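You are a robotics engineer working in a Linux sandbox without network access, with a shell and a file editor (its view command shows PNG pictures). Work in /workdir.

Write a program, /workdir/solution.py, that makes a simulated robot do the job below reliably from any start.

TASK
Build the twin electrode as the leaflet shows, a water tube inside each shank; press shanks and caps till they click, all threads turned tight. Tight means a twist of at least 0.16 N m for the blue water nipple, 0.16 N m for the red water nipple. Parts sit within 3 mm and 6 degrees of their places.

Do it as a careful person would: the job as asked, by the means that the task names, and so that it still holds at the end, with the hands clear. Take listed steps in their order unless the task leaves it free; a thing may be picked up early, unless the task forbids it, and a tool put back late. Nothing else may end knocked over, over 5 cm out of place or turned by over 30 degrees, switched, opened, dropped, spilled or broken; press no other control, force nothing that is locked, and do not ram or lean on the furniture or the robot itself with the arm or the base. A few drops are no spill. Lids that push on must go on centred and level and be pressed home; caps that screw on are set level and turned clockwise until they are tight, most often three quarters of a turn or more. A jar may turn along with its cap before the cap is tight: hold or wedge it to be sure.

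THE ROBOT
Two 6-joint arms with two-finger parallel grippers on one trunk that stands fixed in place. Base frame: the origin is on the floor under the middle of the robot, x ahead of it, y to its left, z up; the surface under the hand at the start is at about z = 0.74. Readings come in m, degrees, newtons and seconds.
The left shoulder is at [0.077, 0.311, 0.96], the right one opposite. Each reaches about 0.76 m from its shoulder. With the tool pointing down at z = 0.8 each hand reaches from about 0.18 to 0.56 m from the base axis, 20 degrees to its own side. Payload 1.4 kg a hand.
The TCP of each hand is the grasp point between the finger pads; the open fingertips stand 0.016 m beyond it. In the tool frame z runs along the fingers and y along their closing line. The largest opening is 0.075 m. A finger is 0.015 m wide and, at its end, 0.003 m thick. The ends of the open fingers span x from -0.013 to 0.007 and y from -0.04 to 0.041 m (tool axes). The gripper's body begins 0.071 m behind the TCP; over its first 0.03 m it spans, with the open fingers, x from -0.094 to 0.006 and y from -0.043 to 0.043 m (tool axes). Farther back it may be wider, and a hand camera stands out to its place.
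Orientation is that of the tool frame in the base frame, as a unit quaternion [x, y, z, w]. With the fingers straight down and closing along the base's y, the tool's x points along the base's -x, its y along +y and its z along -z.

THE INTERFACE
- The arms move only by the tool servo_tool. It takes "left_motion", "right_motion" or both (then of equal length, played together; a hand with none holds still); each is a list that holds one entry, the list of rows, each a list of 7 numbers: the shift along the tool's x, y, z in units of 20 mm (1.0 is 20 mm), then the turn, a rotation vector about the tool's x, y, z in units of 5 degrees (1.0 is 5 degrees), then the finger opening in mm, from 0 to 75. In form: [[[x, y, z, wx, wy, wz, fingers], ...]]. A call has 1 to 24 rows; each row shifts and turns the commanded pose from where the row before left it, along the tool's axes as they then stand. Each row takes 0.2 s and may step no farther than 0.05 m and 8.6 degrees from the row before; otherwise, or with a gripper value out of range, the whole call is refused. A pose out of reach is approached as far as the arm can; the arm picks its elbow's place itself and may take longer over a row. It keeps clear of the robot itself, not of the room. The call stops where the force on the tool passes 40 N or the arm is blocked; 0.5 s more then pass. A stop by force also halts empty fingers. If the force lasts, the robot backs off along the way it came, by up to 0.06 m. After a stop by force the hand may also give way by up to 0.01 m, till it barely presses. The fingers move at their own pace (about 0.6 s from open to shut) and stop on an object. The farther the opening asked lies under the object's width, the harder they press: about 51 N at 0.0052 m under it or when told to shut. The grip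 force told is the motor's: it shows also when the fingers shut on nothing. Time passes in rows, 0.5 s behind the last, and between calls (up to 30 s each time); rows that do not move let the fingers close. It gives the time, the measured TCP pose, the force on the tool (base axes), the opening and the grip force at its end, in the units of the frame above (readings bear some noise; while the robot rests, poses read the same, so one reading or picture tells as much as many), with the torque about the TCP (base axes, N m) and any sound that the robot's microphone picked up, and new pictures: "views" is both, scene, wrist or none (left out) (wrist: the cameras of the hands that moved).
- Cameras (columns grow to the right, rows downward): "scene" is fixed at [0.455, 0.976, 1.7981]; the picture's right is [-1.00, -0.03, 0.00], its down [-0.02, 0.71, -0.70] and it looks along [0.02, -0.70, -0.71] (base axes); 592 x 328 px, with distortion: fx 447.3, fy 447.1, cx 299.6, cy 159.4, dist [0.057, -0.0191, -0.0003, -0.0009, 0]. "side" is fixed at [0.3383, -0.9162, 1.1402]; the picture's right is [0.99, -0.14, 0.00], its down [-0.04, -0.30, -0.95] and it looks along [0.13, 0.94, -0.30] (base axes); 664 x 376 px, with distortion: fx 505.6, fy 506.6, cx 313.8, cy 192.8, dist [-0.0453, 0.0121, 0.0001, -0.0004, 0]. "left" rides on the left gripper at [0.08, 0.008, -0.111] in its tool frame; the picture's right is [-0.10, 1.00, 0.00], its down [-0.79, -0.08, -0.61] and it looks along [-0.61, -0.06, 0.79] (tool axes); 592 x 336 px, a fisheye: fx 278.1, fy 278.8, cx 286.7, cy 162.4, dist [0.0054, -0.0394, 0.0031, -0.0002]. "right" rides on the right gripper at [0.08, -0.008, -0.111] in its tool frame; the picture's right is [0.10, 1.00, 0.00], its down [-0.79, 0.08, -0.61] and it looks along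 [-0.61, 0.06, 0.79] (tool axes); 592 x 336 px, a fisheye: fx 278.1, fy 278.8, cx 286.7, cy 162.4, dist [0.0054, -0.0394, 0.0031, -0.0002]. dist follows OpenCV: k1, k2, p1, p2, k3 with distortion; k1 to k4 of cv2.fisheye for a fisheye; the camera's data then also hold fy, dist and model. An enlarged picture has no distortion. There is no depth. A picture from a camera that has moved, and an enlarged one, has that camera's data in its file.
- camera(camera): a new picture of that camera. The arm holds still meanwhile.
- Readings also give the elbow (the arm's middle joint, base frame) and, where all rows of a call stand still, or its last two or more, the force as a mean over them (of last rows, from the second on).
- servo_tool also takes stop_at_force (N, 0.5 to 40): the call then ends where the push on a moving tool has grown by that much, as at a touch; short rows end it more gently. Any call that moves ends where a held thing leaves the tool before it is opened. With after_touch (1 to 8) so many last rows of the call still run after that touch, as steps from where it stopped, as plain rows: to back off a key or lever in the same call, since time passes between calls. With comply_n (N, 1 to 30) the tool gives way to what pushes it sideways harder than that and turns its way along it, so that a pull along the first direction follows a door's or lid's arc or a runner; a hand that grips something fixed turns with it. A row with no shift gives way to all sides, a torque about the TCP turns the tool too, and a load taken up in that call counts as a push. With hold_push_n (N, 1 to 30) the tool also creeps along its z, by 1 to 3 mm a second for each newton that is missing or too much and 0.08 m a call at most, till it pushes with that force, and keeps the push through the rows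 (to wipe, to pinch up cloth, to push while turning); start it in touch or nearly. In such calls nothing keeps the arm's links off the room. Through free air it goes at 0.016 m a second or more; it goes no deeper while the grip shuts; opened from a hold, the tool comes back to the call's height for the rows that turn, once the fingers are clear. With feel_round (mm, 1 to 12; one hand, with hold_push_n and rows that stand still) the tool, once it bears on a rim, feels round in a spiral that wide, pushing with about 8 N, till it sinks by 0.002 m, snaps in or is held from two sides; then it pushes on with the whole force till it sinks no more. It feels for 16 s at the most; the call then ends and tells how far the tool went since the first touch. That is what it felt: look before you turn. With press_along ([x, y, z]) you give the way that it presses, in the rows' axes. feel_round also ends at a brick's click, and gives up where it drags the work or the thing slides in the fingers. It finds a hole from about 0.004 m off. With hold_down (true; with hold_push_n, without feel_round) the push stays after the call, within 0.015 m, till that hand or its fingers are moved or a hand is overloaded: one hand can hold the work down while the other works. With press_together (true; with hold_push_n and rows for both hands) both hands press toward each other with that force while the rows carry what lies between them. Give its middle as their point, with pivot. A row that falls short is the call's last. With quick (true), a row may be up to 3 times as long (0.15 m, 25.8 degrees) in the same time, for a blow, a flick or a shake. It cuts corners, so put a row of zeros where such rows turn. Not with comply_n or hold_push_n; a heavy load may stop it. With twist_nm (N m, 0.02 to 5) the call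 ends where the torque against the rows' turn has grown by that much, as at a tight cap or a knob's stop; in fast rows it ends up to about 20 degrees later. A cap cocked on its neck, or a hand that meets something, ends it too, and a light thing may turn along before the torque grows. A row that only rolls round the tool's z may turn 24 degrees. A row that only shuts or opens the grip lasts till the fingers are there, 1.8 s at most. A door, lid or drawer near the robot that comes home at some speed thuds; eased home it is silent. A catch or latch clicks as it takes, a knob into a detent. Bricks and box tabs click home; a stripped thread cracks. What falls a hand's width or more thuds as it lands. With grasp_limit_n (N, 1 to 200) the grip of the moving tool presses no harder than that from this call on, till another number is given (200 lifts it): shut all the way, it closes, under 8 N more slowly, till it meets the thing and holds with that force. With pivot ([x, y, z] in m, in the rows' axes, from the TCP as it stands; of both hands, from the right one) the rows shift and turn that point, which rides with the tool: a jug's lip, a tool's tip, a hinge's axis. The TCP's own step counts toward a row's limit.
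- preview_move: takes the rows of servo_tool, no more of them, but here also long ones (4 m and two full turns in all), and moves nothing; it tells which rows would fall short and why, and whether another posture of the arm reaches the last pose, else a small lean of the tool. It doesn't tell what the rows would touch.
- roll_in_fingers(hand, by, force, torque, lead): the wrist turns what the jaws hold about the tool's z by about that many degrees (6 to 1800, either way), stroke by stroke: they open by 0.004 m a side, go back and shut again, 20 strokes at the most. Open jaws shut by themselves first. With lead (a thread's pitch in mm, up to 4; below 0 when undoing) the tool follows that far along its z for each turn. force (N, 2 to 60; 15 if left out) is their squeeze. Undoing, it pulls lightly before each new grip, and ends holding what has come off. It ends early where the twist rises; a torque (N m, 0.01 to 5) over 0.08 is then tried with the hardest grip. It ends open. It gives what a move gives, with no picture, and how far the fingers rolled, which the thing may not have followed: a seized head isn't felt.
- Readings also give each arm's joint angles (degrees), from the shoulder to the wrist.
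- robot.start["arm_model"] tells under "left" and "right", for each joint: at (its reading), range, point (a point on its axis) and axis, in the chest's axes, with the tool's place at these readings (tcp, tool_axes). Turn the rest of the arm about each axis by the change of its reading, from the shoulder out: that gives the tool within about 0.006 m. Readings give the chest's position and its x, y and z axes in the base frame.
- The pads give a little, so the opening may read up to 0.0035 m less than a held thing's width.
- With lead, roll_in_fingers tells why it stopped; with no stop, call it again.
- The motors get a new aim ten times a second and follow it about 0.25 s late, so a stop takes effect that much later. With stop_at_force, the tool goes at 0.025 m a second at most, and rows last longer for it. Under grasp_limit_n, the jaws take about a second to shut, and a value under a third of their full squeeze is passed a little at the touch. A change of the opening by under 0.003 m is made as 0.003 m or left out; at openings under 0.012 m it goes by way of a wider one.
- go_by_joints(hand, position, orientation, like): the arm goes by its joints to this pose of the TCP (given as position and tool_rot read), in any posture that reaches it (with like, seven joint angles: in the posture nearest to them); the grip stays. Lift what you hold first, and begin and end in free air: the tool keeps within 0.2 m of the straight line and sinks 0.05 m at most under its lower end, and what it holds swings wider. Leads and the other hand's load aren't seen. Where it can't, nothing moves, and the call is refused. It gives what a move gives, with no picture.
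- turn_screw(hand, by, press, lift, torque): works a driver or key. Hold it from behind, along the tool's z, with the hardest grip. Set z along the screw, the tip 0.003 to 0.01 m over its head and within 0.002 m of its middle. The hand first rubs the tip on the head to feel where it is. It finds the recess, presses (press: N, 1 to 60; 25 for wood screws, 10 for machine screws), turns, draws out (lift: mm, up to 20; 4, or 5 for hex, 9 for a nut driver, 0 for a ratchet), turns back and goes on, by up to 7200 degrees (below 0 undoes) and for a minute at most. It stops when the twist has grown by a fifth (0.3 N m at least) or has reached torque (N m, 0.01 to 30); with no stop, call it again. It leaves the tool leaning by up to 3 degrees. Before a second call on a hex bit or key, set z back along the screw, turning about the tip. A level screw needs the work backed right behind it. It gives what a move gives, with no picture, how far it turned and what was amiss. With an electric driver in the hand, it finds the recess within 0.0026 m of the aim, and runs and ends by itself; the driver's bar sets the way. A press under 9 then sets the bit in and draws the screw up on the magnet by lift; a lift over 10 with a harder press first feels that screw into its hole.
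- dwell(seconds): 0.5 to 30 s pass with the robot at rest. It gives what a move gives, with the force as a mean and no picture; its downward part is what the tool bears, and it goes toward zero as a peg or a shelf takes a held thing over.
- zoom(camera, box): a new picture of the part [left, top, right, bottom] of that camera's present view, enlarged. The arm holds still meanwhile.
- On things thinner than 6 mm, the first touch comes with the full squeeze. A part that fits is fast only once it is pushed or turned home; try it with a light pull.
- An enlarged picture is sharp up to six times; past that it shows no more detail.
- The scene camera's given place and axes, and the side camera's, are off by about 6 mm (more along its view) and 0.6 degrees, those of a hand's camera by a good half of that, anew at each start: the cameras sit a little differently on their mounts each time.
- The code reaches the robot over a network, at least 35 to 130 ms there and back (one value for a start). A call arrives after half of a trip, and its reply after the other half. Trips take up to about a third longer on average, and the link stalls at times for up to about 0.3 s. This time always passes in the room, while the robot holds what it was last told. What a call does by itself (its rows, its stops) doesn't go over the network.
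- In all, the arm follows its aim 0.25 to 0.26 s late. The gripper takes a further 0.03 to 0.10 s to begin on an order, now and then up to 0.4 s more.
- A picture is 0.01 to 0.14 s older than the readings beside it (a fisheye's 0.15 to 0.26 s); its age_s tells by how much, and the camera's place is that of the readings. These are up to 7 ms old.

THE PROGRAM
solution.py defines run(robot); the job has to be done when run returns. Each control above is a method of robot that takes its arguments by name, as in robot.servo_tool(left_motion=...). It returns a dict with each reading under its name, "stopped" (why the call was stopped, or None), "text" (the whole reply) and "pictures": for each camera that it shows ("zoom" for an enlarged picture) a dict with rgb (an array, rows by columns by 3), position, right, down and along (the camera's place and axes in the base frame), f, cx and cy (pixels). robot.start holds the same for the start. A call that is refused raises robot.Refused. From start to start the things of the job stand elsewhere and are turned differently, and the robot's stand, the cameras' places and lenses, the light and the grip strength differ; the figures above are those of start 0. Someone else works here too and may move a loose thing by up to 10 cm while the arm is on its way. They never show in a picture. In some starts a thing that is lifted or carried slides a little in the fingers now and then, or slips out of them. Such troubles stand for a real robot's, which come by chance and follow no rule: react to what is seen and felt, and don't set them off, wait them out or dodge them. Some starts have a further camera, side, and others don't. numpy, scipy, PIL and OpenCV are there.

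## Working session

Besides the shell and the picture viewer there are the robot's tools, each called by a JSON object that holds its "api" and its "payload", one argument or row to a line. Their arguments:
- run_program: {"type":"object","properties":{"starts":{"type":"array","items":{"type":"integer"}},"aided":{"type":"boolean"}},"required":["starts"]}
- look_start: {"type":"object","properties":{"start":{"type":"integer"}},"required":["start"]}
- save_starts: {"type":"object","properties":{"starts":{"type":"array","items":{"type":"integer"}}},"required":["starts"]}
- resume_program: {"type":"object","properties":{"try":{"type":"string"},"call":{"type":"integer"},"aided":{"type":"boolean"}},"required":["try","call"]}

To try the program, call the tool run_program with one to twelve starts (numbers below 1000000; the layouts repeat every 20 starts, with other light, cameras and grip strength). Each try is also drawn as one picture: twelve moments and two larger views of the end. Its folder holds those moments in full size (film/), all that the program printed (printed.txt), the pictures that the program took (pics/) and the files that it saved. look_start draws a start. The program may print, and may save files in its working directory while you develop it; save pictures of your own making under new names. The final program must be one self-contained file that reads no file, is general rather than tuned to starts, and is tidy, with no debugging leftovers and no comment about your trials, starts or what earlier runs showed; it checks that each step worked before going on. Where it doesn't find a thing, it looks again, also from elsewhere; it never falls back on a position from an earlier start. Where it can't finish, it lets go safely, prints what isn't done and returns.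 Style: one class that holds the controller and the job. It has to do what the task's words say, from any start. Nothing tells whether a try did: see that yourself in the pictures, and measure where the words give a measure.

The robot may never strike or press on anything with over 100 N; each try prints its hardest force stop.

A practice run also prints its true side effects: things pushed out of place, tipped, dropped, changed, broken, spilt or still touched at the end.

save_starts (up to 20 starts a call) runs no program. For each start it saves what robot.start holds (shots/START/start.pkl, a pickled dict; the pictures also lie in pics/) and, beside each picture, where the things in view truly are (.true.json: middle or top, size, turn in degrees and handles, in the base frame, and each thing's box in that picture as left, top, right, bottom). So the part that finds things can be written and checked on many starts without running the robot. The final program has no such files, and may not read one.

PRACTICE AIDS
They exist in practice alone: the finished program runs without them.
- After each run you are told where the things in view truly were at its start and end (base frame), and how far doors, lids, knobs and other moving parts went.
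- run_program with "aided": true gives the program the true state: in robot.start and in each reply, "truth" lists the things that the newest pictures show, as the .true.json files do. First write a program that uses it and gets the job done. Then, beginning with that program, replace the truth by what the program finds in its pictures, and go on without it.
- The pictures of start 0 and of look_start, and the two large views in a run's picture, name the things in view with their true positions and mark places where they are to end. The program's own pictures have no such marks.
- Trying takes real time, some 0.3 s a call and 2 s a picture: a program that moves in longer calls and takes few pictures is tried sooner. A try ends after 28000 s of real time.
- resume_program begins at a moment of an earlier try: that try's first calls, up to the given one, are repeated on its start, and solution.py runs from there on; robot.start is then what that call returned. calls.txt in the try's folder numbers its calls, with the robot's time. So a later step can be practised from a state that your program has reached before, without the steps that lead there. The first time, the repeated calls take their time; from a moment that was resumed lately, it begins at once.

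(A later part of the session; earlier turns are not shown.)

```bash
cd /workdir; cat src/50_handle.py; cat dev/debug.py dev/tail_run.py dev/ed.py
```

```text
    # ------------------------------------------------------------------ taking and laying down

    def take(self, part, hold):
        """Grips a part after a last look at it and lifts it clear."""
        arm, before = hold.arm, part.pose
        arm.opening = hold.opening
        self.travel(arm, hold.tool @ pose((0, 0, -APPROACH)))
        self.grip(arm, hold.opening)
        view = self.look(arm.name, apply(part.pose, part.shape.centre), part.shape.radius + 22)
        if self.fit_resting(part, [view], 8)[0] < 0.5:
            raise RuntimeError(f'the {part.name} is not where it was seen')
        grip_point = (0, 0, apply(inverse(before), hold.tool[:3, 3])[2])
        self.close_in(arm, pose(apply(part.pose, grip_point) - apply(before, grip_point)) @ hold.tool)
        self.close_on(arm, part, 30)
        self.forget(part)
        lift = 15 if part.tilts else 26
        part.state, part.tilts, part.fallen = 'held', part.tilts + part.fallen, ()
        self.glide(arm, pose((0, 0, lift)) @ arm.pose, 5)

    def close_in(self, arm, tool):
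        """Takes the open fingers the last of the way, along their axis."""
        self.settle_free(arm, tool @ pose((0, 0, -14)))
        self.glide(arm, tool, 4)

    def close_on(self, arm, part, force):
        """Shuts the fingers on a part and reckons how it then lies in the hand."""
        self.grip(arm, 0, grasp_limit_n=force)
        if not self.gripping(arm, part):
            raise RuntimeError(f'the fingers missed the {part.name}')
        part.in_hand, arm.load = self.squared(arm.pose, part), part

    @staticmethod
    def gripping(arm, part):
        return arm.opening == 0 and arm.width > part.width * 0.45

    def gripping_well(self, arm, part):
        """Whether the fingers have shut on the place that is meant for them."""
        return self.gripping(arm, part) and -4.5 < arm.width - part.width < 2.5

    def let_go(self, arm, play=10):
        """Opens the fingers a little and draws them back."""
        part, arm.load = arm.load, None
        self.grip(arm, max(arm.width, part.width if part else 0) + play)
        self.glide(arm, arm.pose @ pose((0, 0, -APPROACH)), 8)

    def lay_down(self, arm, part):
        """Puts the held part on the table, at a place from which it can well be taken again."""
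        tool = self.better_place(arm, part, part.in_hand, {})
        if tool is None:
            raise RuntimeError(f'there is no place to lay down the {part.name}')
        self.travel(arm, pose((0, 0, 20)) @ tool)
        self.settle(arm, pose((0, 0, 6)) @ tool, 1.5, 2)
        self.glide(arm, pose((0, 0, -2)) @ tool, 2)
        part.state, part.moves = 'loose', part.moves + 1
        self.note_find(part, part.pose, 0.3)
        self.let_go(arm, 14)

    # ------------------------------------------------------------------ setting in

    def plumb(self, part, height=None):
        """A part's pose set upright over its hole, at a height or at its present one, and with its present turn."""
        place = self.upright(part, part.pose[2, 3] if height is None else height)[:3, 3]
        return pose(place, (0, 0, bearing(part.pose[:3, 0])))

    def base_of(self, part):
        """The mounted part that a part goes onto, or None if it goes into the holder."""
        kind = {'dust cap': 'nipple', 'shank': 'tube', 'sleeve': 'shank', 'cap': 'shank'}.get(part.kind)
        return next((other for other in self.parts if other.kind == kind and other.hole == part.hole), None)

    def watch(self, arm, watcher):
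        """Posts the other hand where it sees an arm's work. Returns the cameras that are to watch."""
        other, cameras = self.other(arm), [arm.name]
        if watcher.tool is not None:
            other.opening = 75.0
            self.travel(other, watcher.tool)
            self.grip(other, 75)
            cameras.append(other.name)
        return cameras + [name for name in self.cameras if name not in HANDS and watcher.cost > 10]

    def fixtures(self, part):
        """The things that stand fast while a part is worked on."""
        return [self.holder] + [other for other in self.parts
                                if other.state == 'home' and other.kind != 'tube' and other is not part]

    def views_of(self, part, cameras):
        """Pictures of a part over its hole. The holder in them shows where the cameras and their hands truly are."""
        above, spot = max(0, part.pose[2, 3] - HOLDER_TOP), part.pose[:3, 3]
        middle = apply(part.pose, (0, 0, part.length / 4)) - (0, 0, 0.3 * above)
        views = [self.look(name, middle, 62 + 0.25 * above) for name in cameras]
        for view in views:
            if self.best_fit([self.loosen(view, 2.5, 0.7)], [view], self.fixtures(part), 7)[0] > 0.5 and view.camera in HANDS:
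                shift = apply(view.pose @ inverse(view.guess), spot) - spot
                self.arms[view.camera].bias += shift
                for hand in [each.hands[HANDS.index(view.camera)] for each in views]:
                    hand.pose = pose(shift) @ hand.pose
        self.read(self.reply)
        return views

    def measure(self, part, cameras, reach, play=1.5):
        """Fits a part, what it goes onto and the holder to pictures from several sides. Returns whether it fits.

        play is how far the part may be to the side of where it is thought to be.
        """
        views, base = self.views_of(part, cameras), self.base_of(part)
        tubes = [base] if base and base.kind == 'tube' else []
        loose = [self.loosen(part, (play, play, 2), (2.5 * play, 2.5 * play, part.spin)), *views]
        loose += [self.loosen(tube, 0.5, (1, 1, 0.01)) for tube in tubes]
        return np.sort(self.best_fit(loose, views, [part, *tubes, *self.fixtures(part)], reach))[-2:].mean() > 0.48

    def measure_held(self, arm, part, cameras, reach):
        """Learns how a part truly lies in the hand."""
        if not self.gripping(arm, part):
            raise RuntimeError(f'the {part.name} slipped out')
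        if not self.measure(part, cameras, reach):
            self.read(self.reply)
            raise RuntimeError(f'the {part.name} is not made out in the hand')
        part.in_hand = inverse(arm.pose) @ part.pose

    def standing_height(self, part, cameras, height):
        """How far a part, expected at a height, stands above its seat; infinity if it is not seen in its place."""
        part.pose = self.plumb(part, height)
        fits = self.measure(part, cameras, 6, 0.3 if len(cameras) == 1 else 1.0)
        if fits and part.seat - 2.5 < part.pose[2, 3] < part.rest + 5:
            return part.pose[2, 3] - part.seat
        part.pose = self.plumb(part, height)
        return math.inf

    def off_centre(self, part, gate):
        """How far a part's axis misses, at a height, the middle of what it has to pass there."""
        base = self.base_of(part)
        middle = apply(base.pose, (0, 0, base.length)) if gate > HOLDER_TOP else self.upright(part, gate)[:3, 3]
        foot, axis = part.pose[:3, 3], part.pose[:3, 2]
        return (foot + axis * (gate - foot[2]) / axis[2] - middle) * (1, 1, 0)

    def set_in(self, arm, part):
        """Lowers the held part into its place, watched by both hands' cameras. Returns the cameras that watch."""
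        setting = self.setting(arm, part, part.in_hand, True)
        if setting.cost == math.inf:
            raise RuntimeError(f'the {part.name} can not be set in as it is held')

        def tool_for(height, gate):
            offset = part.pose[:3, 3] - self.off_centre(part, gate) - part.pose[:3, 2] * (part.pose[2, 3] - gate)
            return pose((*offset[:2], height), turn_of(self.holder.pose) + (0, 0, setting.turn)) @ inverse(part.in_hand)

        def aim_at(gate):
            for _ in range(3):
                self.settle(arm, tool_for(gate + 3.5, gate), 0.7, 4)
                expected = part.pose[:3, 3]
                self.measure_held(arm, part, cameras, 2)
                if np.linalg.norm(part.pose[:3, 3] - expected) < 0.8:
                    return

        def enters(gate):
            inside = gate - min(2, 0.4 * (gate - part.rest))
            for _ in range(4):
                self.settle(arm, tool_for(max(gate - 4.5, part.rest - 1.5), gate), tries=1, blocked=True)
                if part.pose[2, 3] < inside - 0.2:
                    break
            self.measure_held(arm, part, cameras, 3)
            return part.pose[2, 3] < inside and np.linalg.norm(self.off_centre(part, gate)) < 3

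        hover = self.upright(part, self.hover(part)) @ pose(turn=(0, 0, setting.turn)) @ inverse(part.in_hand)
        self.travel(arm, hover)
        self.settle(arm, hover, 2, 3)
        cameras = self.watch(arm, setting.watcher)
        self.measure_held(arm, part, cameras, 8)
        for gate in part.gates:
            for _ in range(5):
                aim_at(gate)
                if enters(gate):
                    break
            else:
                raise RuntimeError(f'the {part.name} does not go in')
        self.settle(arm, tool_for(part.release - 1.5, part.gates[-1]), tries=2, blocked=True)
        return cameras

    def come_to(self, arm, part, tool, opening):
        """Brings the open fingers round a part that stands in its place, after a look at the holder."""
        arm.opening = opening
        self.travel(arm, tool @ pose((0, 0, -APPROACH)))
        self.grip(arm, opening)
        self.views_of(part, [arm.name])
        self.close_in(arm, tool)

    def regrip(self, part):
        """Takes a part that stands in its place with the fingers as upright as the reach allows."""
        place = self.plumb(part)
        holds = [hold for arm in self.arms.values() for hold in self.square_holds(arm, part, place)]
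        for hold in holds:
            hold.cost += ((hold.tilt - 10) / 12) ** 2 + self.strain(hold.arm, pose((0, 0, -30)) @ hold.tool) / 2
        hold = self.best_hold(part, place, holds)
        if hold.total == math.inf:
            raise RuntimeError(f'the {part.name} can not be gripped in its place')
        arm = hold.arm
        self.come_to(arm, part, hold.tool, hold.opening)
        self.settle(arm, hold.tool, 0.7, 3)
        self.grip(arm, 0, grasp_limit_n=30)
        if not self.gripping_well(arm, part):
            raise RuntimeError(f'the fingers missed the {part.name}')
        part.in_hand, arm.load = inverse(arm.pose) @ place, part
        return arm, self.watch(arm, self.watching(arm, part, [arm.pose @ pose((0, 0, -APPROACH))], [(arm.pose, place)]))

    def press(self, arm, part, force):
        """Sets the held part upright, pushes it straight down with a force and eases off."""
        tool = self.plumb(part) @ inverse(part.in_hand)
        self.settle(arm, tool, 0.8, 2, blocked=True)
        self.send(arm, [self.aim_for(arm, tool, push) for push in np.linspace(0, force, 16)])
        self.relax(arm)

    def press_home(self, arm, part, cameras):
        """Presses the held part, harder each time, till it has clicked and sits on its seat."""
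        self.grip(arm, 0, grasp_limit_n=200)
        self.measure_held(arm, part, cameras, 3)
        for force in (21, 26, 30):
            self.sound = None
            self.press(arm, part, force)
            self.measure_held(arm, part, cameras, 5)
            if abs(part.pose[2, 3] - part.seat) < 1.2 and (self.sound == 'snap' or self.sound is None and force > 21):
                return
        raise RuntimeError(f'the {part.name} does not go home')

    def stroke_for(self, part):
        """The arm and the longest run of tool poses with which a nipple can be turned clockwise."""
        best, headings = Record(merit=0), np.arange(180, -180, -7.5)
        for arm, tilt in itertools.product(self.arms.values(), (10, 18, 26, 34, 42, 50)):
            turns = euler('ZY', headings + self.outward(arm, part.pose[:3, 3]), [180 - tilt])
            height = HOLDER_TOP + 3 + 6 * math.cos(tilt * RAD) + 8.2 * math.sin(tilt * RAD)
            tools = pose(self.upright(part, height)[:3, 3]) @ turns @ pose((PAD, 0, -part.depth))
            room = self.obstacles(arm, [part])
            free = [slack > 6 and self.clearance(room, pose((0, 0, 2)) @ tool, part.width + 10) > 4
                    for slack, tool in zip(self.slack(arm, tools), tools)]
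            for usable, run in itertools.groupby(range(len(free)), free.__getitem__):
                run = list(run)[:22]
                if usable and len(run) * (70 - tilt) > best.merit:
                    best = Record(merit=len(run) * (70 - tilt), arm=arm, tools=tools[run])
        if not best.merit:
            raise RuntimeError(f'there is no room to turn the {part.name}')
        return best.arm, best.tools

    def stroke(self, arm, part, tools, force, push):
        """Turns a nipple through some tool poses and comes back open. Returns the twist at the end, in N m."""
        arm.sag = arm.sag / 2
        self.settle(arm, tools[0], 1.5, 2)
        self.grip(arm, 0, grasp_limit_n=force)
        if not self.gripping_well(arm, part):
            raise RuntimeError(f'the fingers missed the {part.name}')
        back = [self.aim_for(arm, tool) for tool in tools[::-1]]
        self.send(arm, [self.aim_for(arm, tool, push) for tool in tools] + back[:1])
        twist = arm.moment[2]
        self.relax(arm)
        self.grip(arm, part.width + 10)
        reached = np.argmax([np.trace(inverse(aim) @ arm.aim) for aim in back])
        self.move(arm, self.between(arm.aim, back[reached], 10) + back[reached + 1:])
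        return twist

    def screw(self, part):
        """Turns a nipple down with a light grip, then on with a hard one until it twice withstands a firm twist."""
        arm, tools = self.stroke_for(part)
        self.come_to(arm, part, tools[0], part.width + 10)
        heights, twists = [], []
        while not heights or heights[-1] > (1.5 if twist > 0.14 else 0.3):
            if len(heights) * len(tools) > 450 or heights[-3:] == [math.inf] * 3:
                raise RuntimeError(f'the {part.name} does not go down')
            twist = self.stroke(arm, part, tools, 20, 3)
            heights.append(self.standing_height(part, [arm.name], part.pose[2, 3]))
        while sum(twist > 0.27 for twist in twists[-3:]) < 2:
            if len(twists) > 14:
                raise RuntimeError(f'the {part.name} does not get tight')
            twists.append(self.stroke(arm, part, tools[:7], 30 + 4 * len(twists), 0))
        self.let_go(arm)
        return [arm.name]

import pickle, time, traceback, os
np.set_printoptions(precision=1, suppress=True, linewidth=200)
def r1(x,n=1): return np.round(np.asarray(x,float),n).tolist()
def extra(rep): return [l for l in rep['text'].split('\n') if not l.startswith(('stops so far','left_','right_','chest','time','left joints','right joints'))]
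class Spy:
    def __init__(s,robot,dbg): s._r=robot; s._d=dbg; s.start=robot.start; s.Refused=robot.Refused; s.n=0
    def __getattr__(s,name):
        f=getattr(s._r,name)
        def call(**k):
            r=f(**k); s.n+=1; d=s._d
            if r.get('truth'): d.take_truth(r['truth'])
            d.calls.append((s.n,name,k,{a:b for a,b in r.items() if a not in('pictures','truth')}))
            if name!='zoom' and extra(r): d.note('  <',' | '.join(extra(r))[:200])
            return r
        return call
class Debug(TwinElectrode):
    def __init__(s,robot,saved=None):
        s.calls=[]; s.metas=[]; s.true={}; s.notes=[]; s.t0=time.time(); s.c0=time.process_time(); s.marks={}
        if saved:
            s.robot=Spy(robot,s); z=pickle.load(open(f'/workdir/runs/{saved[0]}/mark_{saved[1]}.pkl','rb')); s.robot.n=z.pop('n'); s.__dict__.update(z); s.hand_shapes={}
            s.holder.shape=s.holder_shape(); return
        super().__init__(Spy(robot,s))
        s.take_truth(robot.start.get('truth',[]))
    def mark(s,label):
        for c in s.cameras.values(): c.lens={**c.lens,'rgb':np.zeros((*c.lens['rgb'].shape[:2],0))}
        z={k:v for k,v in s.__dict__.items() if k not in('robot','calls','metas','notes','t0','c0','marks','hand_shapes','survey')}; z['n']=s.robot.n
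        s.reply={k:v for k,v in s.reply.items() if k!='pictures'}; z['reply']=s.reply
        pickle.dump(z,open(f'mark_{s.robot.n}.pkl','wb'))
    def take_truth(s,things):
        if isinstance(things,dict): things=things.get('things',[])
        for t in things:
            c=np.array(t['centre'])*1000-TABLE; L=t['size'][2]*1000
            T=pose(c,(0,0,t['yaw']))@pose(turn=(0,t.get('tilt',0),0))@pose((0,0,-L/2)); name=t['name']
            if name in('spatter sleeve','welding cap'):
                name="shank's "+name.replace('spatter ',''); ks=[k for k in s.true if k.endswith(name)]; d=[np.linalg.norm(s.true[k].c-c) for k in ks]
                if len(ks)<2 and (not ks or d[0]>20): name=('long ','short ')[len(ks)]+name
                else:
                    held=[a.load.name for a in s.arms.values() if a.load and a.load.name in ks] if hasattr(s,'arms') else []
                    name=ks[int(np.argmin(d))] if min(d)<20 or not held else held[0]
            s.true[name]=Record(pose=T,c=c,raw=t,n=s.robot.n if hasattr(s,'robot') else 0)
    def say(s,*a): print('[%d t%.0f]'%(s.robot.n,s.reply['time']),*a,flush=True); s.note(*a)
    def note(s,*a): s.notes.append('[%d t%.0f] '%(s.robot.n,s.reply['time'])+' '.join(str(x) for x in a))
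    def view_of(s,name,picture):
        v=super().view_of(name,picture); v.n=s.robot.n
        v.meta=dict(n=v.n,camera=name,f=v.f,centre=v.centre,pose=v.pose,angles=v.angles,given=s.given_pose(picture),tag=getattr(s,'tag',''),
            hands=[(s.arms[h].width,k.pose) for h,k in zip(HANDS,v.hands)],balls=v.balls,holder=s.holder.pose,
            parts={p.name:(p.state,p.pose) for p in s.parts},blocks=[b.pose for b in s.blocks],leaflet=s.leaflet.pose,true={k:(t.pose,t.n) for k,t in s.true.items()})
        s.metas.append(v.meta); return v
    def refine(s,loose,views,things,*a,**k):
        r=super().refine(loose,views,things,*a,**k)
        for v in views:
            if hasattr(v,'meta') and things[0].pose is not None: v.meta['fit']=(v.pose,{t.name:t.pose for t in things if hasattr(t,'name')})
        return r
    def frame(s):
        """truth -> robot frame, from the holder"""
        return getattr(s,'truth_frame',np.eye(4))
    def use_truth(s):
        ks=[k for k in s.true if k.endswith('block')]
        for b,k in zip(s.blocks,ks): b.pose=s.frame()@pose(s.true[k].c*(1,1,0),(0,0,s.true[k].raw['yaw']))
        for p in s.parts:
            if p.name in s.true and p.state=='loose': p.pose=s.frame()@s.true[p.name].pose
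    def where(s,p,T=None):
        """a part's place over its hole"""
        T=inverse(s.upright(p,0))@(p.pose if T is None else T); return '%s lean %s'%(r1(T[:3,3]),r1(T[:2,2]/RAD))
    def truly(s,p):
        t=s.true[p.name]; c=apply(inverse(s.upright(p,0))@s.frame(),t.c)-(0,0,p.length/2); return 'true %s tilt %s'%(r1(c,0),t.raw.get('tilt',0))
    def state(s):
        return dict(holder=s.holder.pose,offsets={h:a.offsets for h,a in s.arms.items()},errors={n:c.error for n,c in s.cameras.items()},mounts={n:c.mount for n,c in s.cameras.items()},
                    sightings=s.sightings,parts={p.name:(p.state,p.pose) for p in s.parts},blocks=[b.pose for b in s.blocks])
    def dump(s):
        pickle.dump(dict(calls=s.calls,metas=s.metas,state=s.state(),true={k:t.pose for k,t in s.true.items()}),open('log.pkl','wb')); open('notes.txt','w').write('\n'.join(s.notes)+'\n')
        print('real %.0f s, cpu %.0f s, sim %.0f s, calls %d, pics %d'%(time.time()-s.t0,time.process_time()-s.c0,s.reply['time'],s.robot.n,len(s.metas)))
SAVED=None
def run(robot):
    d=Test(robot,SAVED)
    try: d.main()
    except Exception: print(traceback.format_exc()[-700:]); d.note(traceback.format_exc())
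    d.dump()
_print=print
class Verbose(Debug):
    def measure(s,p,cams,*k):
        w=s.where(p); ok=super().measure(p,cams,*k); b=s.base_of(p); a=s.arms.get(cams[0]); sh=s.last_shares
        s.note('  m',w[:w.index('lean')],'->',s.where(p),'base '+s.where(b) if b and b.kind=='tube' else '',r1(sh*100,0),s.truly(p) if p.name in s.true and s.true[p.name].n>=s.robot.n-1 else '','b',r1(a.bias,0) if a else ''); return ok
    def best_fit(s,*a):
        s.last_shares=super().best_fit(*a); return s.last_shares
    def watching(s,*a):
        r=super().watching(*a); s.last_watch=r.cost; return r
    def regrip(s,p):
        a,c=super().regrip(p); s.note('  regrip',a.name,'width',r1(a.width),'watcher',r1(s.last_watch),c); return a,c
    def travel(s,a,T):
        super().travel(a,T); e=inverse(a.aim)@a.reading
        if np.linalg.norm(e[:3,3])>12 or np.linalg.norm(turn_of(e))>2.5: s.note('  AIM OFF',a.name,r1(e[:3,3]),r1(turn_of(e)))
    def refresh(s):
        for p,q in zip(s.parts,s.part_list()):
            for k,v in q.__dict__.items():
                if k not in ('pose','state','support','name','hole','tilts','fallen','moves') or not hasattr(p,k): setattr(p,k,v)
    def close_on(s,a,p,f):
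        super().close_on(a,p,f); s.note('  closed',a.name,'width',r1(a.width),'in hand',r1(p.in_hand[:3,3]),r1(p.in_hand[:3,2],2))
    def take(s,p,h):
        s.taking=True
        try: super().take(p,h)
        finally: s.taking=False
    def fit_resting(s,p,v,r):
        sh=super().fit_resting(p,v,r)
        if getattr(s,'taking',0): s.note('  last look',r1(sh,2),r1(p.moved))
        return sh
    def identify(s,p,v):
        r=super().identify(p,v); s.note('  identify',v[0].camera,r1(r,2),r1(apply(p.pose,p.shape.centre),0),r1(p.pose[:3,2],2)); return r
    def plan(s,p):
        h=super().plan(p); s.note('  plan',*((h.arm.name,'tilt',r1(h.tilt,0),'open',h.opening,'total',r1(h.total),'direct' if h.direct else 'ROUGH') if h.total<math.inf else ('NONE',))); return h
    def setting(s,a,p,ih,watched=False):
        r=super().setting(a,p,ih,watched)
        if watched and r.cost<math.inf: s.note('  setting',r1(r.cost),'watcher',r1(r.watcher.cost))
        return r
    def press(s,a,p,f):
        r=super().press(a,p,f); s.note('  press',f,s.sound,'tilt',r1(math.acos(-a.pose[2,2])/RAD,0)); return r
    def stroke(s,a,p,t,f,push):
        r=super().stroke(a,p,t,f,push); s.note('  stroke',len(t),f,r1(r,2)); return r
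    def survey(s):
        super().survey(); s.note('SURVEY',len(s.sightings),[len(s.cameras[h].tcps) for h in HANDS],'leaflet',s.leaflet.pose is not None,r1([t.support for t in s.blocks+s.parts]))
        G=[(s.true[p.name].c,apply(p.pose,p.shape.centre)) for p in s.parts if p.name in s.true and p.pose is not None and p.kind not in('sleeve','cap')]
        if len(G)>2:
            G=np.array(G); x=least_squares(lambda x:(apply(pose((x[0],x[1],0),(0,0,x[2])),G[:,0])-G[:,1])[:,:2].ravel(),np.zeros(3),loss='cauchy').x; s.truth_frame=pose((x[0],x[1],0),(0,0,x[2]))
    def advance(s,p):
        s.note('STEP',p.name,p.state); s.mark(p.name+' '+p.state); super().advance(p)
    def recover(s,p,again):
        s.note('RECOVER',p.name,p.state,again); super().recover(p,again); s.note('  recovered',p.state)
    def mount(s,p):
        if p.state!='home': super().mount(p)
    def build(s):
        global print
        print=lambda *a,**k:(_print('[%d]'%s.robot.n,*a,**k),s.note('PRINT',*a))
        try: super().build()
        finally: print=_print
class Test(Verbose):
    def main(s):
        if SAVED: s.resume()
        else: s.build()
    def resume(s):
        s.refresh(); s.survey=lambda:None; s.build()
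import re
def sub(f,a,b):
    f='/workdir/'+f; s=open(f).read(); assert s.count(a)==1,(f,a[:60],s.count(a)); open(f,'w').write(s.replace(a,b))
def method(f,name,new):
    """replace a whole method (with its decorator)"""
    f='/workdir/'+f; s=open(f).read(); m=re.search(r'(    @staticmethod\n)?    def %s\(.*?(?=\n    (def |@|# ---)|\Z)'%name,s,re.S); assert m,name
    open(f,'w').write(s[:m.start()]+(new.strip('\n')+'\n' if new.strip() else '')+s[m.end()+(0 if new.strip() else 1):]+('\n' if m.end()==len(s) else ''))
```

```bash
cd /workdir; cat dev/n.sh dev/pv.py dev/calls.py; W=190 dev/n.sh 024_start45 415 480
```

```text
#!/bin/bash
# n.sh RUN [from] [to] : notes, without the screwing's measurements
awk -v a=${2:-0} -v b=${3:-99999} '{n=substr($1,2)+0; if(n>=a&&n<=b) print}' /workdir/runs/$1/notes.txt | grep -v "< stops so far: [0-9]*\(, the hardest at [0-9]* N\)\?$" | sed -E 's/\.0([],])/\1/g; s/, /,/g; s/ +/ /g; s/ base \[[^]]*\] lean \[[^]]*\]//' | cut -c1-${W:-150}
"""python3 dev/pv.py RUN calls... : pictures with the fitted outlines (cyan: guess, magenta: fit)"""
from off import *
def pic(r,i,size=None):
    d=r.d; v=r.view(i); m=v.meta; im=v.rgb[:,:,::-1].copy(); d.holder.pose=m['holder']
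    for p in d.parts: p.state,p.pose=m['parts'][p.name]
    for b,T in zip(d.blocks,m['blocks']): b.pose=T
    if 'fit' in m:
        by={t.name:t for t in [d.holder]+d.parts}; ts=[by[k] for k in m['fit'][1] if k in by]
        for t in ts[-2:]:
            if t.pose is not None and t is not d.holder and not os.environ.get('NOGUESS'): dots(im,d.edges(v,t)[1],(255,255,0),.6)
        v.pose=m['fit'][0]
        for t in ts: t.pose=m['fit'][1][t.name]
        for t in ts: dots(im,d.edges(v,t)[1],(255,0,255),1.1)
    return cv2.resize(im,None,fx=size/im.shape[1],fy=size/im.shape[1],interpolation=cv2.INTER_AREA) if size else im
if __name__=='__main__':
    r=Run(sys.argv[1]); ns=[m['n'] for m in r.metas]; I=[]
    for a in sys.argv[2:]:
        if a.startswith('-'): I+=range(len(ns)+int(a),len(ns))
        elif ':' in a: lo,hi=map(int,a.split(':')); I+=[i for i,n in enumerate(ns) if lo<=n<=hi]
        else: I.append(ns.index(int(a)))
    cols=min(len(I),4 if len(I)!=6 else 3) if len(I)<13 else 6; size=int(os.environ.get('SIZE',min(500,1440//cols)))
    sheet([pic(r,i,size) for i in I],cols,labels=['%d %s'%(ns[i],r.metas[i]['camera']) for i in I])
"""python3 dev/calls.py RUN a b : the calls of a run"""
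import pickle,sys,numpy as np
z=pickle.load(open(f'/workdir/runs/{sys.argv[1]}/log.pkl','rb')); a,b=map(int,sys.argv[2:4])
for n,name,k,r in z['calls']:
    if a<=n<=b:
        if name=='zoom': print(n,'zoom',k['camera']); continue
        h='left' if 'left_motion' in k else 'right'; rows=np.array(k[h+'_motion'][0])
        print(n,'t%.0f'%r['time'],h[0],{a:b for a,b in k.items() if 'motion' not in a and a!='views'},len(rows),'g%.0f'%rows[-1,6],np.round(np.array(r[h+'_position'])*1000-(0,0,740),1),'w%.1f'%(r[h+'_width']*1000),'F',np.round(r[h+'_ft_force']),'M',r[h+'_moment'],np.round(r[h+'_joint angles']).astype(int) if len(sys.argv)>4 else '',(r['stopped'] or '')[:60],[x for x in r if 'sound' in x or 'heard' in x])
[418 t829] m [0.4,0.5,102.1] -> [1.4,3.3,102.7] lean [-0.3,0.1] [87,89] true [1,3,102] tilt 0 b [-0,3,0]
[424 t839] m [0,0.2,85.3] -> [0.4,0.3,85.1] lean [0.2,-0.2] [85,91] true [-1,0,85] tilt 1 b [-0,2,-1]
[429 t846] m [0.2,0,79.4] -> [0.3,0.1,79.5] lean [-0,0.1] [87,89] true [-1,0,79] tilt 0 b [-0,2,-1]
[435 t855] m [-0,0,78] -> [0.1,-0,79.4] lean [-7.9,3.7] [98,96] true [-2,1,79] tilt 9 b [-1,1,-1]
[435 t855] STEP blue dust cap set
[446 t879] regrip right width 17.0 watcher 9.5 ['right','left']
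[449 t880] m [0.6,0.3,79.2] -> [0.6,-0.3,79.7] lean [-4.9,-1] [94,100] true [-1,0,80] tilt 5 b [-0,-1,-2]
[453 t893] press 21 None tilt 14.0
[455 t893] m [-6.7,-2.9,82] -> [-8.8,-5.5,82.3] lean [-0.2,-0] [91,100] true [-10,-5,82] tilt 1 b [-2,-3,-2]
[459 t903] < stops so far: 1 | stopped in row 1 (right hand): the arm was blocked; the commanded pose is now the measured one
[459 t904] press 26 None tilt 15.0
[461 t904] m [-9.7,-5.5,82] -> [-7,-4.4,82.2] lean [-1.2,-1] [90,100] true [-8,-5,82] tilt 2 b [1,-2,-1]
[465 t916] < stops so far: 2,the hardest at 46 N | stopped in row 17 (right hand): the force on the tool passed its limit at 46 N (the readings are from after the stop); the commanded pose i
[465 t920] press 30 None tilt 14.0
[467 t920] m [-104.9,-58.6,12.2] -> [-103.1,-59.1,11.3] lean [22.4,12.1] [87,100] true [-102,-55,10] tilt 26 b [3,-2,-2]
[467 t920] PRINT Trying again: the blue dust cap does not go home
[467 t920] RECOVER blue dust cap set False
[474 t932] m [0,-0,66] -> [-0.1,0.1,66.9] lean [0.1,0.1] [33] true [-127,-73,0] tilt 0 b [-0,-2,-3]
[475 t937] AIM OFF right [-10.2,-0.8,11.4] [-1.7,-0.9,-1]
[478 t941] m [-0,0,78] -> [0.2,0.1,80.8] lean [0.2,0] [20] true [-127,-73,0] tilt 0 b [-0,2,0]
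```

```bash
cd /workdir; W=190 dev/n.sh 024_start50 75 115; echo; W=190 dev/n.sh 024_start59 430 465
```

```text
[80 t126] SURVEY 14 [5,5] leaflet True [3,2.2,0.6,2.1,1.3,1.1,1.8,0.7,0.5,1.9,0.6,1.4,0.8,1.7]
[80 t126] STEP blue water nipple loose
[83 t132] identify left [0.83,0.14] [378,279,12] [-0.3,-0.95,0]
[83 t132] plan left tilt 53.0 open 44 total 4.8 direct
[87 t149] last look [0.94] [-0.2,-0.6,-4.8,-0.1,0.3,-0]
[90 t155] closed left width 24.8 in hand [14.1,0,22.6] [-0.8,-0,-0.6]
[91 t157] STEP blue water nipple held
[91 t157] setting 6.1 watcher 7.0
[97 t170] m [-1.7,0.8,69.8] -> [-0.4,1.9,69.7] lean [-2.9,-3.3] [31,15] true [9,-9,77] tilt 16 b [-1,0,-1]
[97 t170] PRINT Trying again: the blue water nipple is not made out in the hand
[97 t170] RECOVER blue water nipple held False
[99 t173] recovered held
[99 t173] STEP blue water nipple held
[99 t173] setting 6.1 watcher 7.0
[106 t185] m [-0.8,-0.1,71.1] -> [-3.1,2.4,70.1] lean [6.9,-0.9] [54,13] true [10,-10,78] tilt 16 b [-1,0,-1]
[106 t185] PRINT Trying again: the blue water nipple is not made out in the hand
[106 t185] RECOVER blue water nipple held True
[115 t212] recovered loose
[115 t212] STEP blue water nipple loose

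[433 t850] m [-0,0,66] -> [0.2,-0,66.3] lean [0.3,-0.2] [96,85] true [-0,-1,66] tilt 0 b [1,-0,-0]
[433 t850] STEP red dust cap loose
[436 t855] identify right [0.92,0.92] [632,-147,10] [-0,0,1]
[436 t855] plan right tilt 42.0 open 36 total 4.8 direct
[439 t860] last look [0.62] [0.6,3.4,-0.7,0.5,0.3,0]
[442 t866] closed right width 16.7 in hand [8.6,0,18.9] [-0.68,-0,-0.73]
[443 t867] STEP red dust cap held
[443 t867] setting 6.6 watcher 7.5
[449 t881] m [-0.4,-0.3,102.2] -> [-0.4,1,101.8] lean [4.1,1.9] [62,14] true [6,3,100] tilt 2 b [-1,1,1]
[449 t881] PRINT Trying again: the red dust cap is not made out in the hand
[449 t881] RECOVER red dust cap held False
[452 t884] recovered held
[452 t884] STEP red dust cap held
[452 t884] setting 6.6 watcher 7.5
[458 t892] m [-1.2,0,101.5] -> [-1.4,1.6,100.8] lean [3.3,2.4] [67,11] true [6,3,99] tilt 2 b [-1,1,1]
[458 t892] PRINT Trying again: the red dust cap is not made out in the hand
[458 t892] RECOVER red dust cap held True
```

```bash
cd /workdir; export OMP_NUM_THREADS=1; python3 dev/calls.py 024_start45 444 467 j; cd dev; python3 pv.py 024_start45 433:461
```

```text
444 t875 r {'grasp_limit_n': 30} 2 g0 [518.7  -7.9 102.6] w17.0 F [-2. -2.  0.] M [0.0, -0.04, -0.01] [32 63  0 40 58 90  2]  []
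445 t878 l {} 12 g75 [397.6 125.2 183.2] w75.0 F [-1.  1.  1.] M [0.04, 0.05, -0.03] [ 19  -4   0 138  -6  64 -21]  []
446 t879 l {} 2 g75 [397.5 125.3 183.2] w75.0 F [0. 0. 0.] M [0.04, 0.02, 0.03] [ 19  -4   0 138  -6  64 -21]  []
447 t880 r {'grasp_limit_n': 200} 2 g0 [519.3  -7.6 102.4] w16.8 F [ 2.  1. -1.] M [0.01, 0.05, 0.0] [32 63  0 40 58 89  2]  []
448 zoom right
449 zoom left
450 t884 r {} 12 g0 [516.3  -9.4 105.3] w16.8 F [1. 1. 2.] M [-0.06, 0.04, 0.01] [32 72  0 21 71 88  2]  []
451 t887 r {} 8 g0 [514.5 -10.  105.4] w16.8 F [-1. -0.  2.] M [0.04, 0.05, 0.01] [32 74  0 17 74 87  2]  []
452 t890 r {} 16 g0 [514.2 -10.5  98.3] w16.8 F [-3. -0. 22.] M [0.05, -0.28, -0.05] [32 77  0 13 76 88  2]  []
453 t893 r {} 10 g0 [513.3 -10.1 104.7] w16.8 F [-5. -3.  1.] M [0.02, -0.05, -0.01] [32 72  0 21 72 88  2]  []
454 zoom right
455 zoom left
456 t897 r {} 8 g0 [511.6 -11.9 105.2] w16.8 F [2. 2. 3.] M [0.0, -0.04, -0.05] [32 71  0 23 71 88  2]  []
457 t899 r {} 8 g0 [510.  -12.9 104.3] w16.8 F [-3. -2.  1.] M [-0.02, -0.02, -0.04] [32 68  0 30 67 88  2]  []
458 t903 r {} 17 g0 [506.7 -13.1  95.9] w16.8 F [ 1.  1. 28.] M [0.1, -0.26, -0.01] [32 67  0 33 66 88  2]  []
459 t904 r {} 13 g0 [512.2 -10.2 104.5] w16.8 F [5. 2. 2.] M [-0.03, -0.04, -0.01] [32 67  0 32 66 88  2] stopped in row 1 (right hand): the arm was blocked; the comm []
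460 zoom right
461 zoom left
462 t908 r {} 11 g0 [509.8 -12.1 102.9] w16.8 F [-1. -1.  3.] M [0.08, -0.07, -0.03] [32 62  0 42 59 88  2]  []
463 t911 r {} 14 g0 [458.  -42.4  71.4] w16.8 F [-1. -0. -0.] M [-0.02, -0.01, -0.01] [32 55  0 62 54 88  2]  []
464 t916 r {} 20 g0 [388.6 -84.7  17.8] w16.8 F [-1. -0. 25.] M [0.11, -0.21, 0.06] [32 49  0 87 43 88  2]  []
465 t920 r {} 17 g0 [422.3 -59.7  31.5] w16.8 F [-10.  -6.   4.] M [1.74, -3.17, -0.1] [32 79  0 29 85 88  5] stopped in row 17 (right hand): the force on the tool passed []
466 zoom right
467 zoom left
```

View /workdir/dev/t.png

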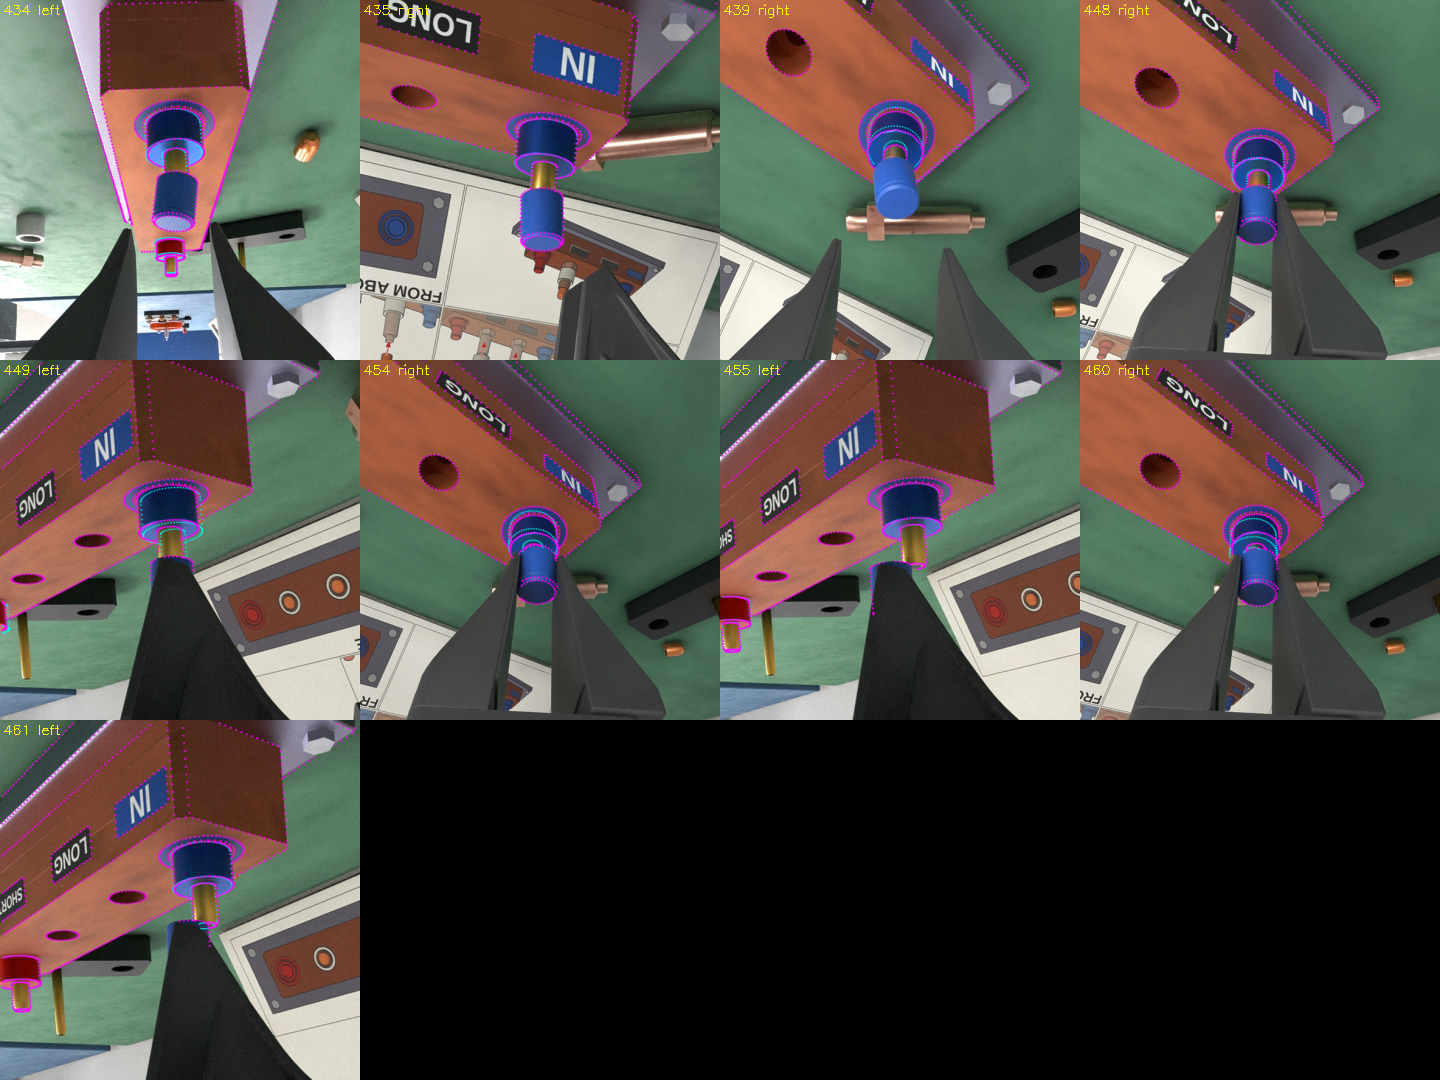

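```bash
cd /workdir; export OMP_NUM_THREADS=1; python3 dev/calls.py 024_start50 87 97; python3 dev/calls.py 024_start59 439 449; cd dev; python3 pv.py 024_start50 87 96 97 106; cp t.png t2.png;  python3 pv.py 024_start59 439 448 449 458; python3 -c "
import cv2,numpy as np
cv2.imwrite('t.png',np.vstack([cv2.imread('t2.png'),cv2.imread('t.png')]))"
```

```text
87 zoom left
88 t152 l {} 12 g44 [372.  273.8  29.5] w43.9 F [ 0. -1. -0.] M [-0.07, -0.02, -0.02]   []
89 t153 l {} 4 g44 [375.3 279.2  19.6] w43.9 F [ 2. -2. -1.] M [0.01, 0.02, 0.0]   []
90 t155 l {'grasp_limit_n': 30} 2 g0 [374.2 280.6  18.8] w24.8 F [-0. -1.  0.] M [-0.01, 0.01, 0.01]   []
91 t157 l {} 4 g0 [373.9 280.5  32.2] w25.9 F [ 3. -3. -3.] M [-0.08, -0.02, -0.02]   []
92 t165 l {} 20 g0 [514.  147.2  91.7] w22.0 F [-3.  2.  1.] M [0.02, 0.07, -0.04]   []
93 t167 l {} 8 g0 [517.4 146.2  92.3] w22.0 F [ 0. -0. -1.] M [0.0, 0.0, -0.02]   []
94 t170 r {} 9 g75 [394.4  28.6 156.3] w74.9 F [ 4.  2. -0.] M [-0.04, 0.04, 0.05]   []
95 t170 r {} 2 g75 [394.5  28.4 156.1] w74.9 F [1. 2. 0.] M [-0.03, 0.02, 0.05]   []
96 zoom left
97 zoom right
439 zoom right
440 t863 r {} 12 g36 [ 623.6 -149.9   45.8] w36.0 F [1. 0. 0.] M [0.02, 0.05, 0.03]   []
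441 t864 r {} 4 g36 [ 631.  -146.5   36.7] w36.0 F [-3. -1.  1.] M [0.01, -0.01, 0.0]   []
442 t866 r {'grasp_limit_n': 30} 2 g0 [ 632.5 -145.3   36.6] w16.7 F [-6. -1.  1.] M [0.0, -0.08, -0.03]   []
443 t867 r {} 4 g0 [ 630.5 -146.8   45.9] w16.7 F [ 7.  1. -2.] M [-0.02, -0.07, -0.01]   []
444 t875 r {} 10 g0 [512.6  15.9 136.2] w16.7 F [-6. -5.  0.] M [-0.04, 0.07, 0.01]   []
445 t877 r {} 8 g0 [514.2  15.9 136.1] w16.7 F [-1. -0. -0.] M [-0.02, -0.04, -0.03]   []
446 t880 l {} 10 g75 [436.  163.9 179.9] w75.1 F [ 2. -0.  1.] M [0.01, 0.06, 0.07]   []
447 t881 l {} 2 g75 [435.9 163.8 179.7] w75.1 F [ 1. -1.  0.] M [0.0, 0.02, 0.05]   []
448 zoom right
449 zoom left
```

View /workdir/dev/t.png

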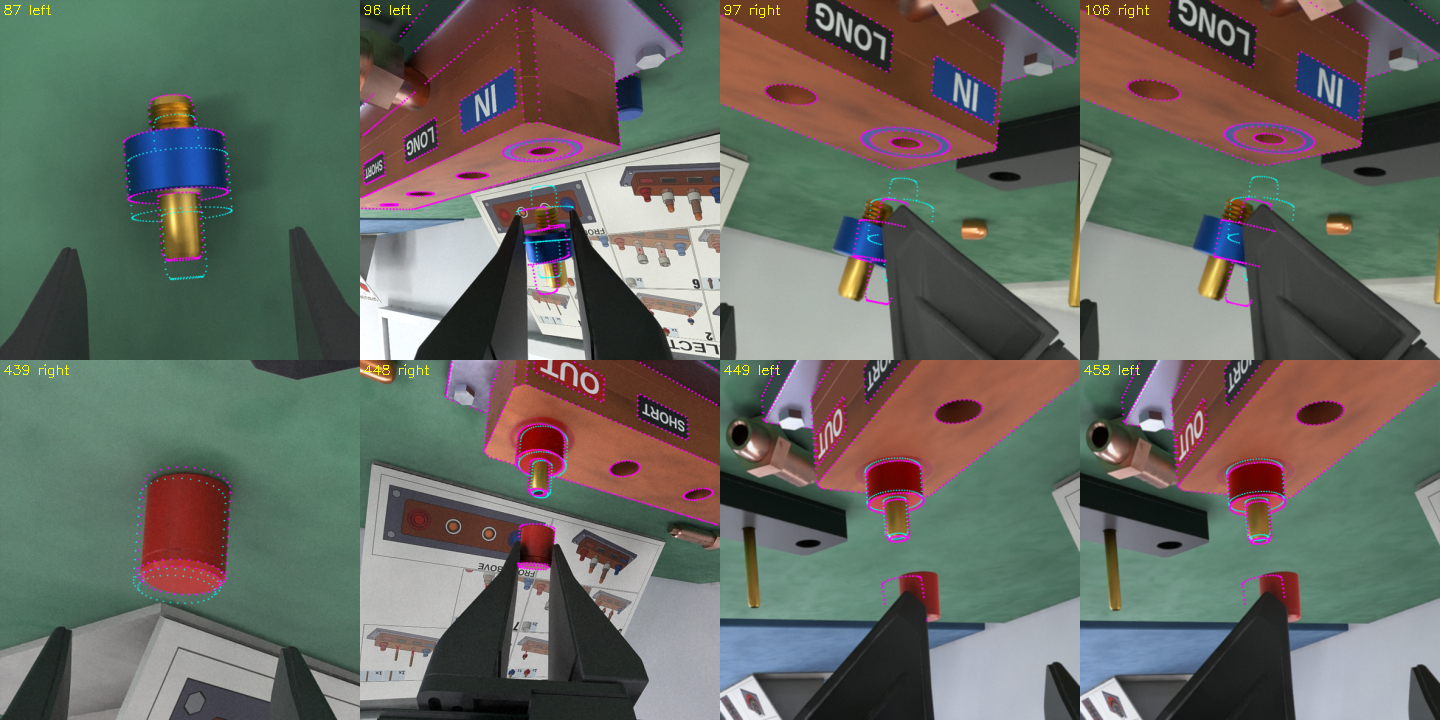

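```bash
cd /workdir; W=170 dev/n.sh 024_start40 825 935; echo; W=170 dev/n.sh 024_start52 895 935
```

```text
[836 t1581] regrip left width 15.6 watcher 10.4 ['left','right','scene','side']
[841 t1582] m [0.4,0.5,134.1] -> [-0,0.1,134.6] lean [1.3,-0.5] [96,67,67,82] true [-0,-0,134] tilt 2 b [-1,-1,-1]
[843 t1590] < heard: snap
[844 t1597] press 21 snap tilt 28.0
[848 t1597] m [-0.2,-0,126.9] -> [0,0.3,127.5] lean [0.3,-0.9] [98,74,42,88] true [-0,-0,127] tilt 1 b [-1,-1,-0]
[851 t1613] press 26 None tilt 29.0
[855 t1613] m [-0.5,-0.4,127.3] -> [0.1,0.4,127.4] lean [-0.8,-0] [99,73,42,93] true [-0,-0,127] tilt 1 b [-1,-0,-0]
[857 t1620] < stops so far: 1 | stopped in row 16 (left hand): the arm was blocked; the commanded pose is now the measured one
[858 t1625] press 30 None tilt 28.0
[862 t1625] m [0.4,1.2,127.2] -> [-0,0.3,127.2] lean [0,-0.1] [99,73,50,89] true [-0,-0,127] tilt 1 b [-1,-1,-0]
[862 t1625] PRINT Trying again: the long shank's welding cap does not go home
[862 t1625] RECOVER long shank's welding cap set False
[867 t1638] AIM OFF left [15.9,2.5,15.6] [-0.4,3,-0.2]
[869 t1639] m [-0,-0,127.2] -> [0.2,-0,127.3] lean [-0.4,0.3] [100] true [-0,-0,127] tilt 1 b [-1,0,-1]
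[869 t1639] recovered set
[869 t1639] STEP long shank's welding cap set
[882 t1662] regrip left width 15.8 watcher 10.1 ['left','right','scene','side']
[887 t1664] m [-0,-0,127.4] -> [-0,0.5,127.3] lean [0.1,-1.2] [100,93,58,83] true [-0,-0,127] tilt 1 b [-2,-2,-1]
[890 t1676] press 21 None tilt 26.0
[894 t1676] m [-0.5,-0.7,127.7] -> [0.1,0.6,127.5] lean [-0.4,-0.8] [100,87,50,89] true [-0,-0,128] tilt 1 b [-1,-1,-1]
[897 t1690] press 26 None tilt 26.0
[901 t1690] m [-0.2,1,126.3] -> [0.2,0.8,127.6] lean [-0.5,-1] [98,87,42,89] true [-0,-0,128] tilt 1 b [-1,-1,-0]
[904 t1699] < stops so far: 2 | stopped in row 16 (left hand): the arm was blocked; the commanded pose is now the measured one
[905 t1704] press 30 None tilt 26.0
[909 t1704] m [0.2,0.6,128.1] -> [0.2,0.9,127.4] lean [0.4,-1.2] [98,94,74,80] true [-0,-0,128] tilt 1 b [-1,0,0]
[909 t1704] PRINT Trying again: the long shank's welding cap does not go home
[909 t1704] RECOVER long shank's welding cap set False
[914 t1712] AIM OFF left [12.7,1.5,11.4] [0.1,3,-0.1]
[916 t1714] m [-0,-0,127] -> [0.3,0.1,127.5] lean [-0.2,0.6] [100] true [-0,-0,128] tilt 1 b [-1,-0,-1]
[916 t1714] recovered set
[916 t1714] STEP long shank's welding cap set
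[929 t1738] regrip left width 15.4 watcher 10.1 ['left','right','scene','side']
[934 t1739] m [0,0.1,127.5] -> [0.4,0.4,127.5] lean [-0.7,-0.3] [98,93,67,89] true [-0,-0,128] tilt 1 b [-1,-1,-1]

[895 t1616] regrip left width 20.2 watcher 5.3 ['left','right']
[898 t1617] m [-0,-0.2,39.3] -> [0.4,0.1,39.2] lean [-0.2,0.4] [75,89] true [-0,0,39] tilt 0 b [-0,-2,-1]
[900 t1621] < heard: snap | stops so far: 2,the hardest at 40 N
[901 t1627] press 21 snap tilt 18.0
[903 t1627] m [0.7,-0,38] -> [0.2,-0,38.1] lean [-0.1,0.3] [70,84] true [-0,0,38] tilt 0 b [-1,-2,-1]
[907 t1632] m [-0,0,38] -> [0.1,-0.1,38] lean [-0.1,0.4] [87,87] true [-0,0,37] tilt 0 b [1,-1,-1]
[907 t1632] STEP short shank loose
[911 t1641] identify right [0.78,0.44] [673,-47,12] [0.88,-0.48,-0.07]
[911 t1641] plan right tilt 1.0 open 38 total 13.1 ROUGH
[914 t1647] last look [0.76] [0.6,-1.6,-1.8,-0.2,0.1,0.8]
[917 t1654] PRINT Trying again: the fingers missed the short shank
[917 t1654] RECOVER short shank loose False
[921 t1658] recovered loose
[921 t1658] STEP short shank loose
[924 t1663] identify right [0.7,0.38] [678,-38,12] [0.74,-0.67,-0.07]
[924 t1663] plan left tilt 26.0 open 50 total 11.3 ROUGH
[928 t1673] last look [0.67] [-2.6,3.8,3.3,0,-0.4,1.2]
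[932 t1682] closed left width 16.0 in hand [2.2,0,5.1] [-0.39,-0,0.92]
[934 t1698] AIM OFF left [12.9,-4.5,1.3] [0.5,2.3,-1.1]
```

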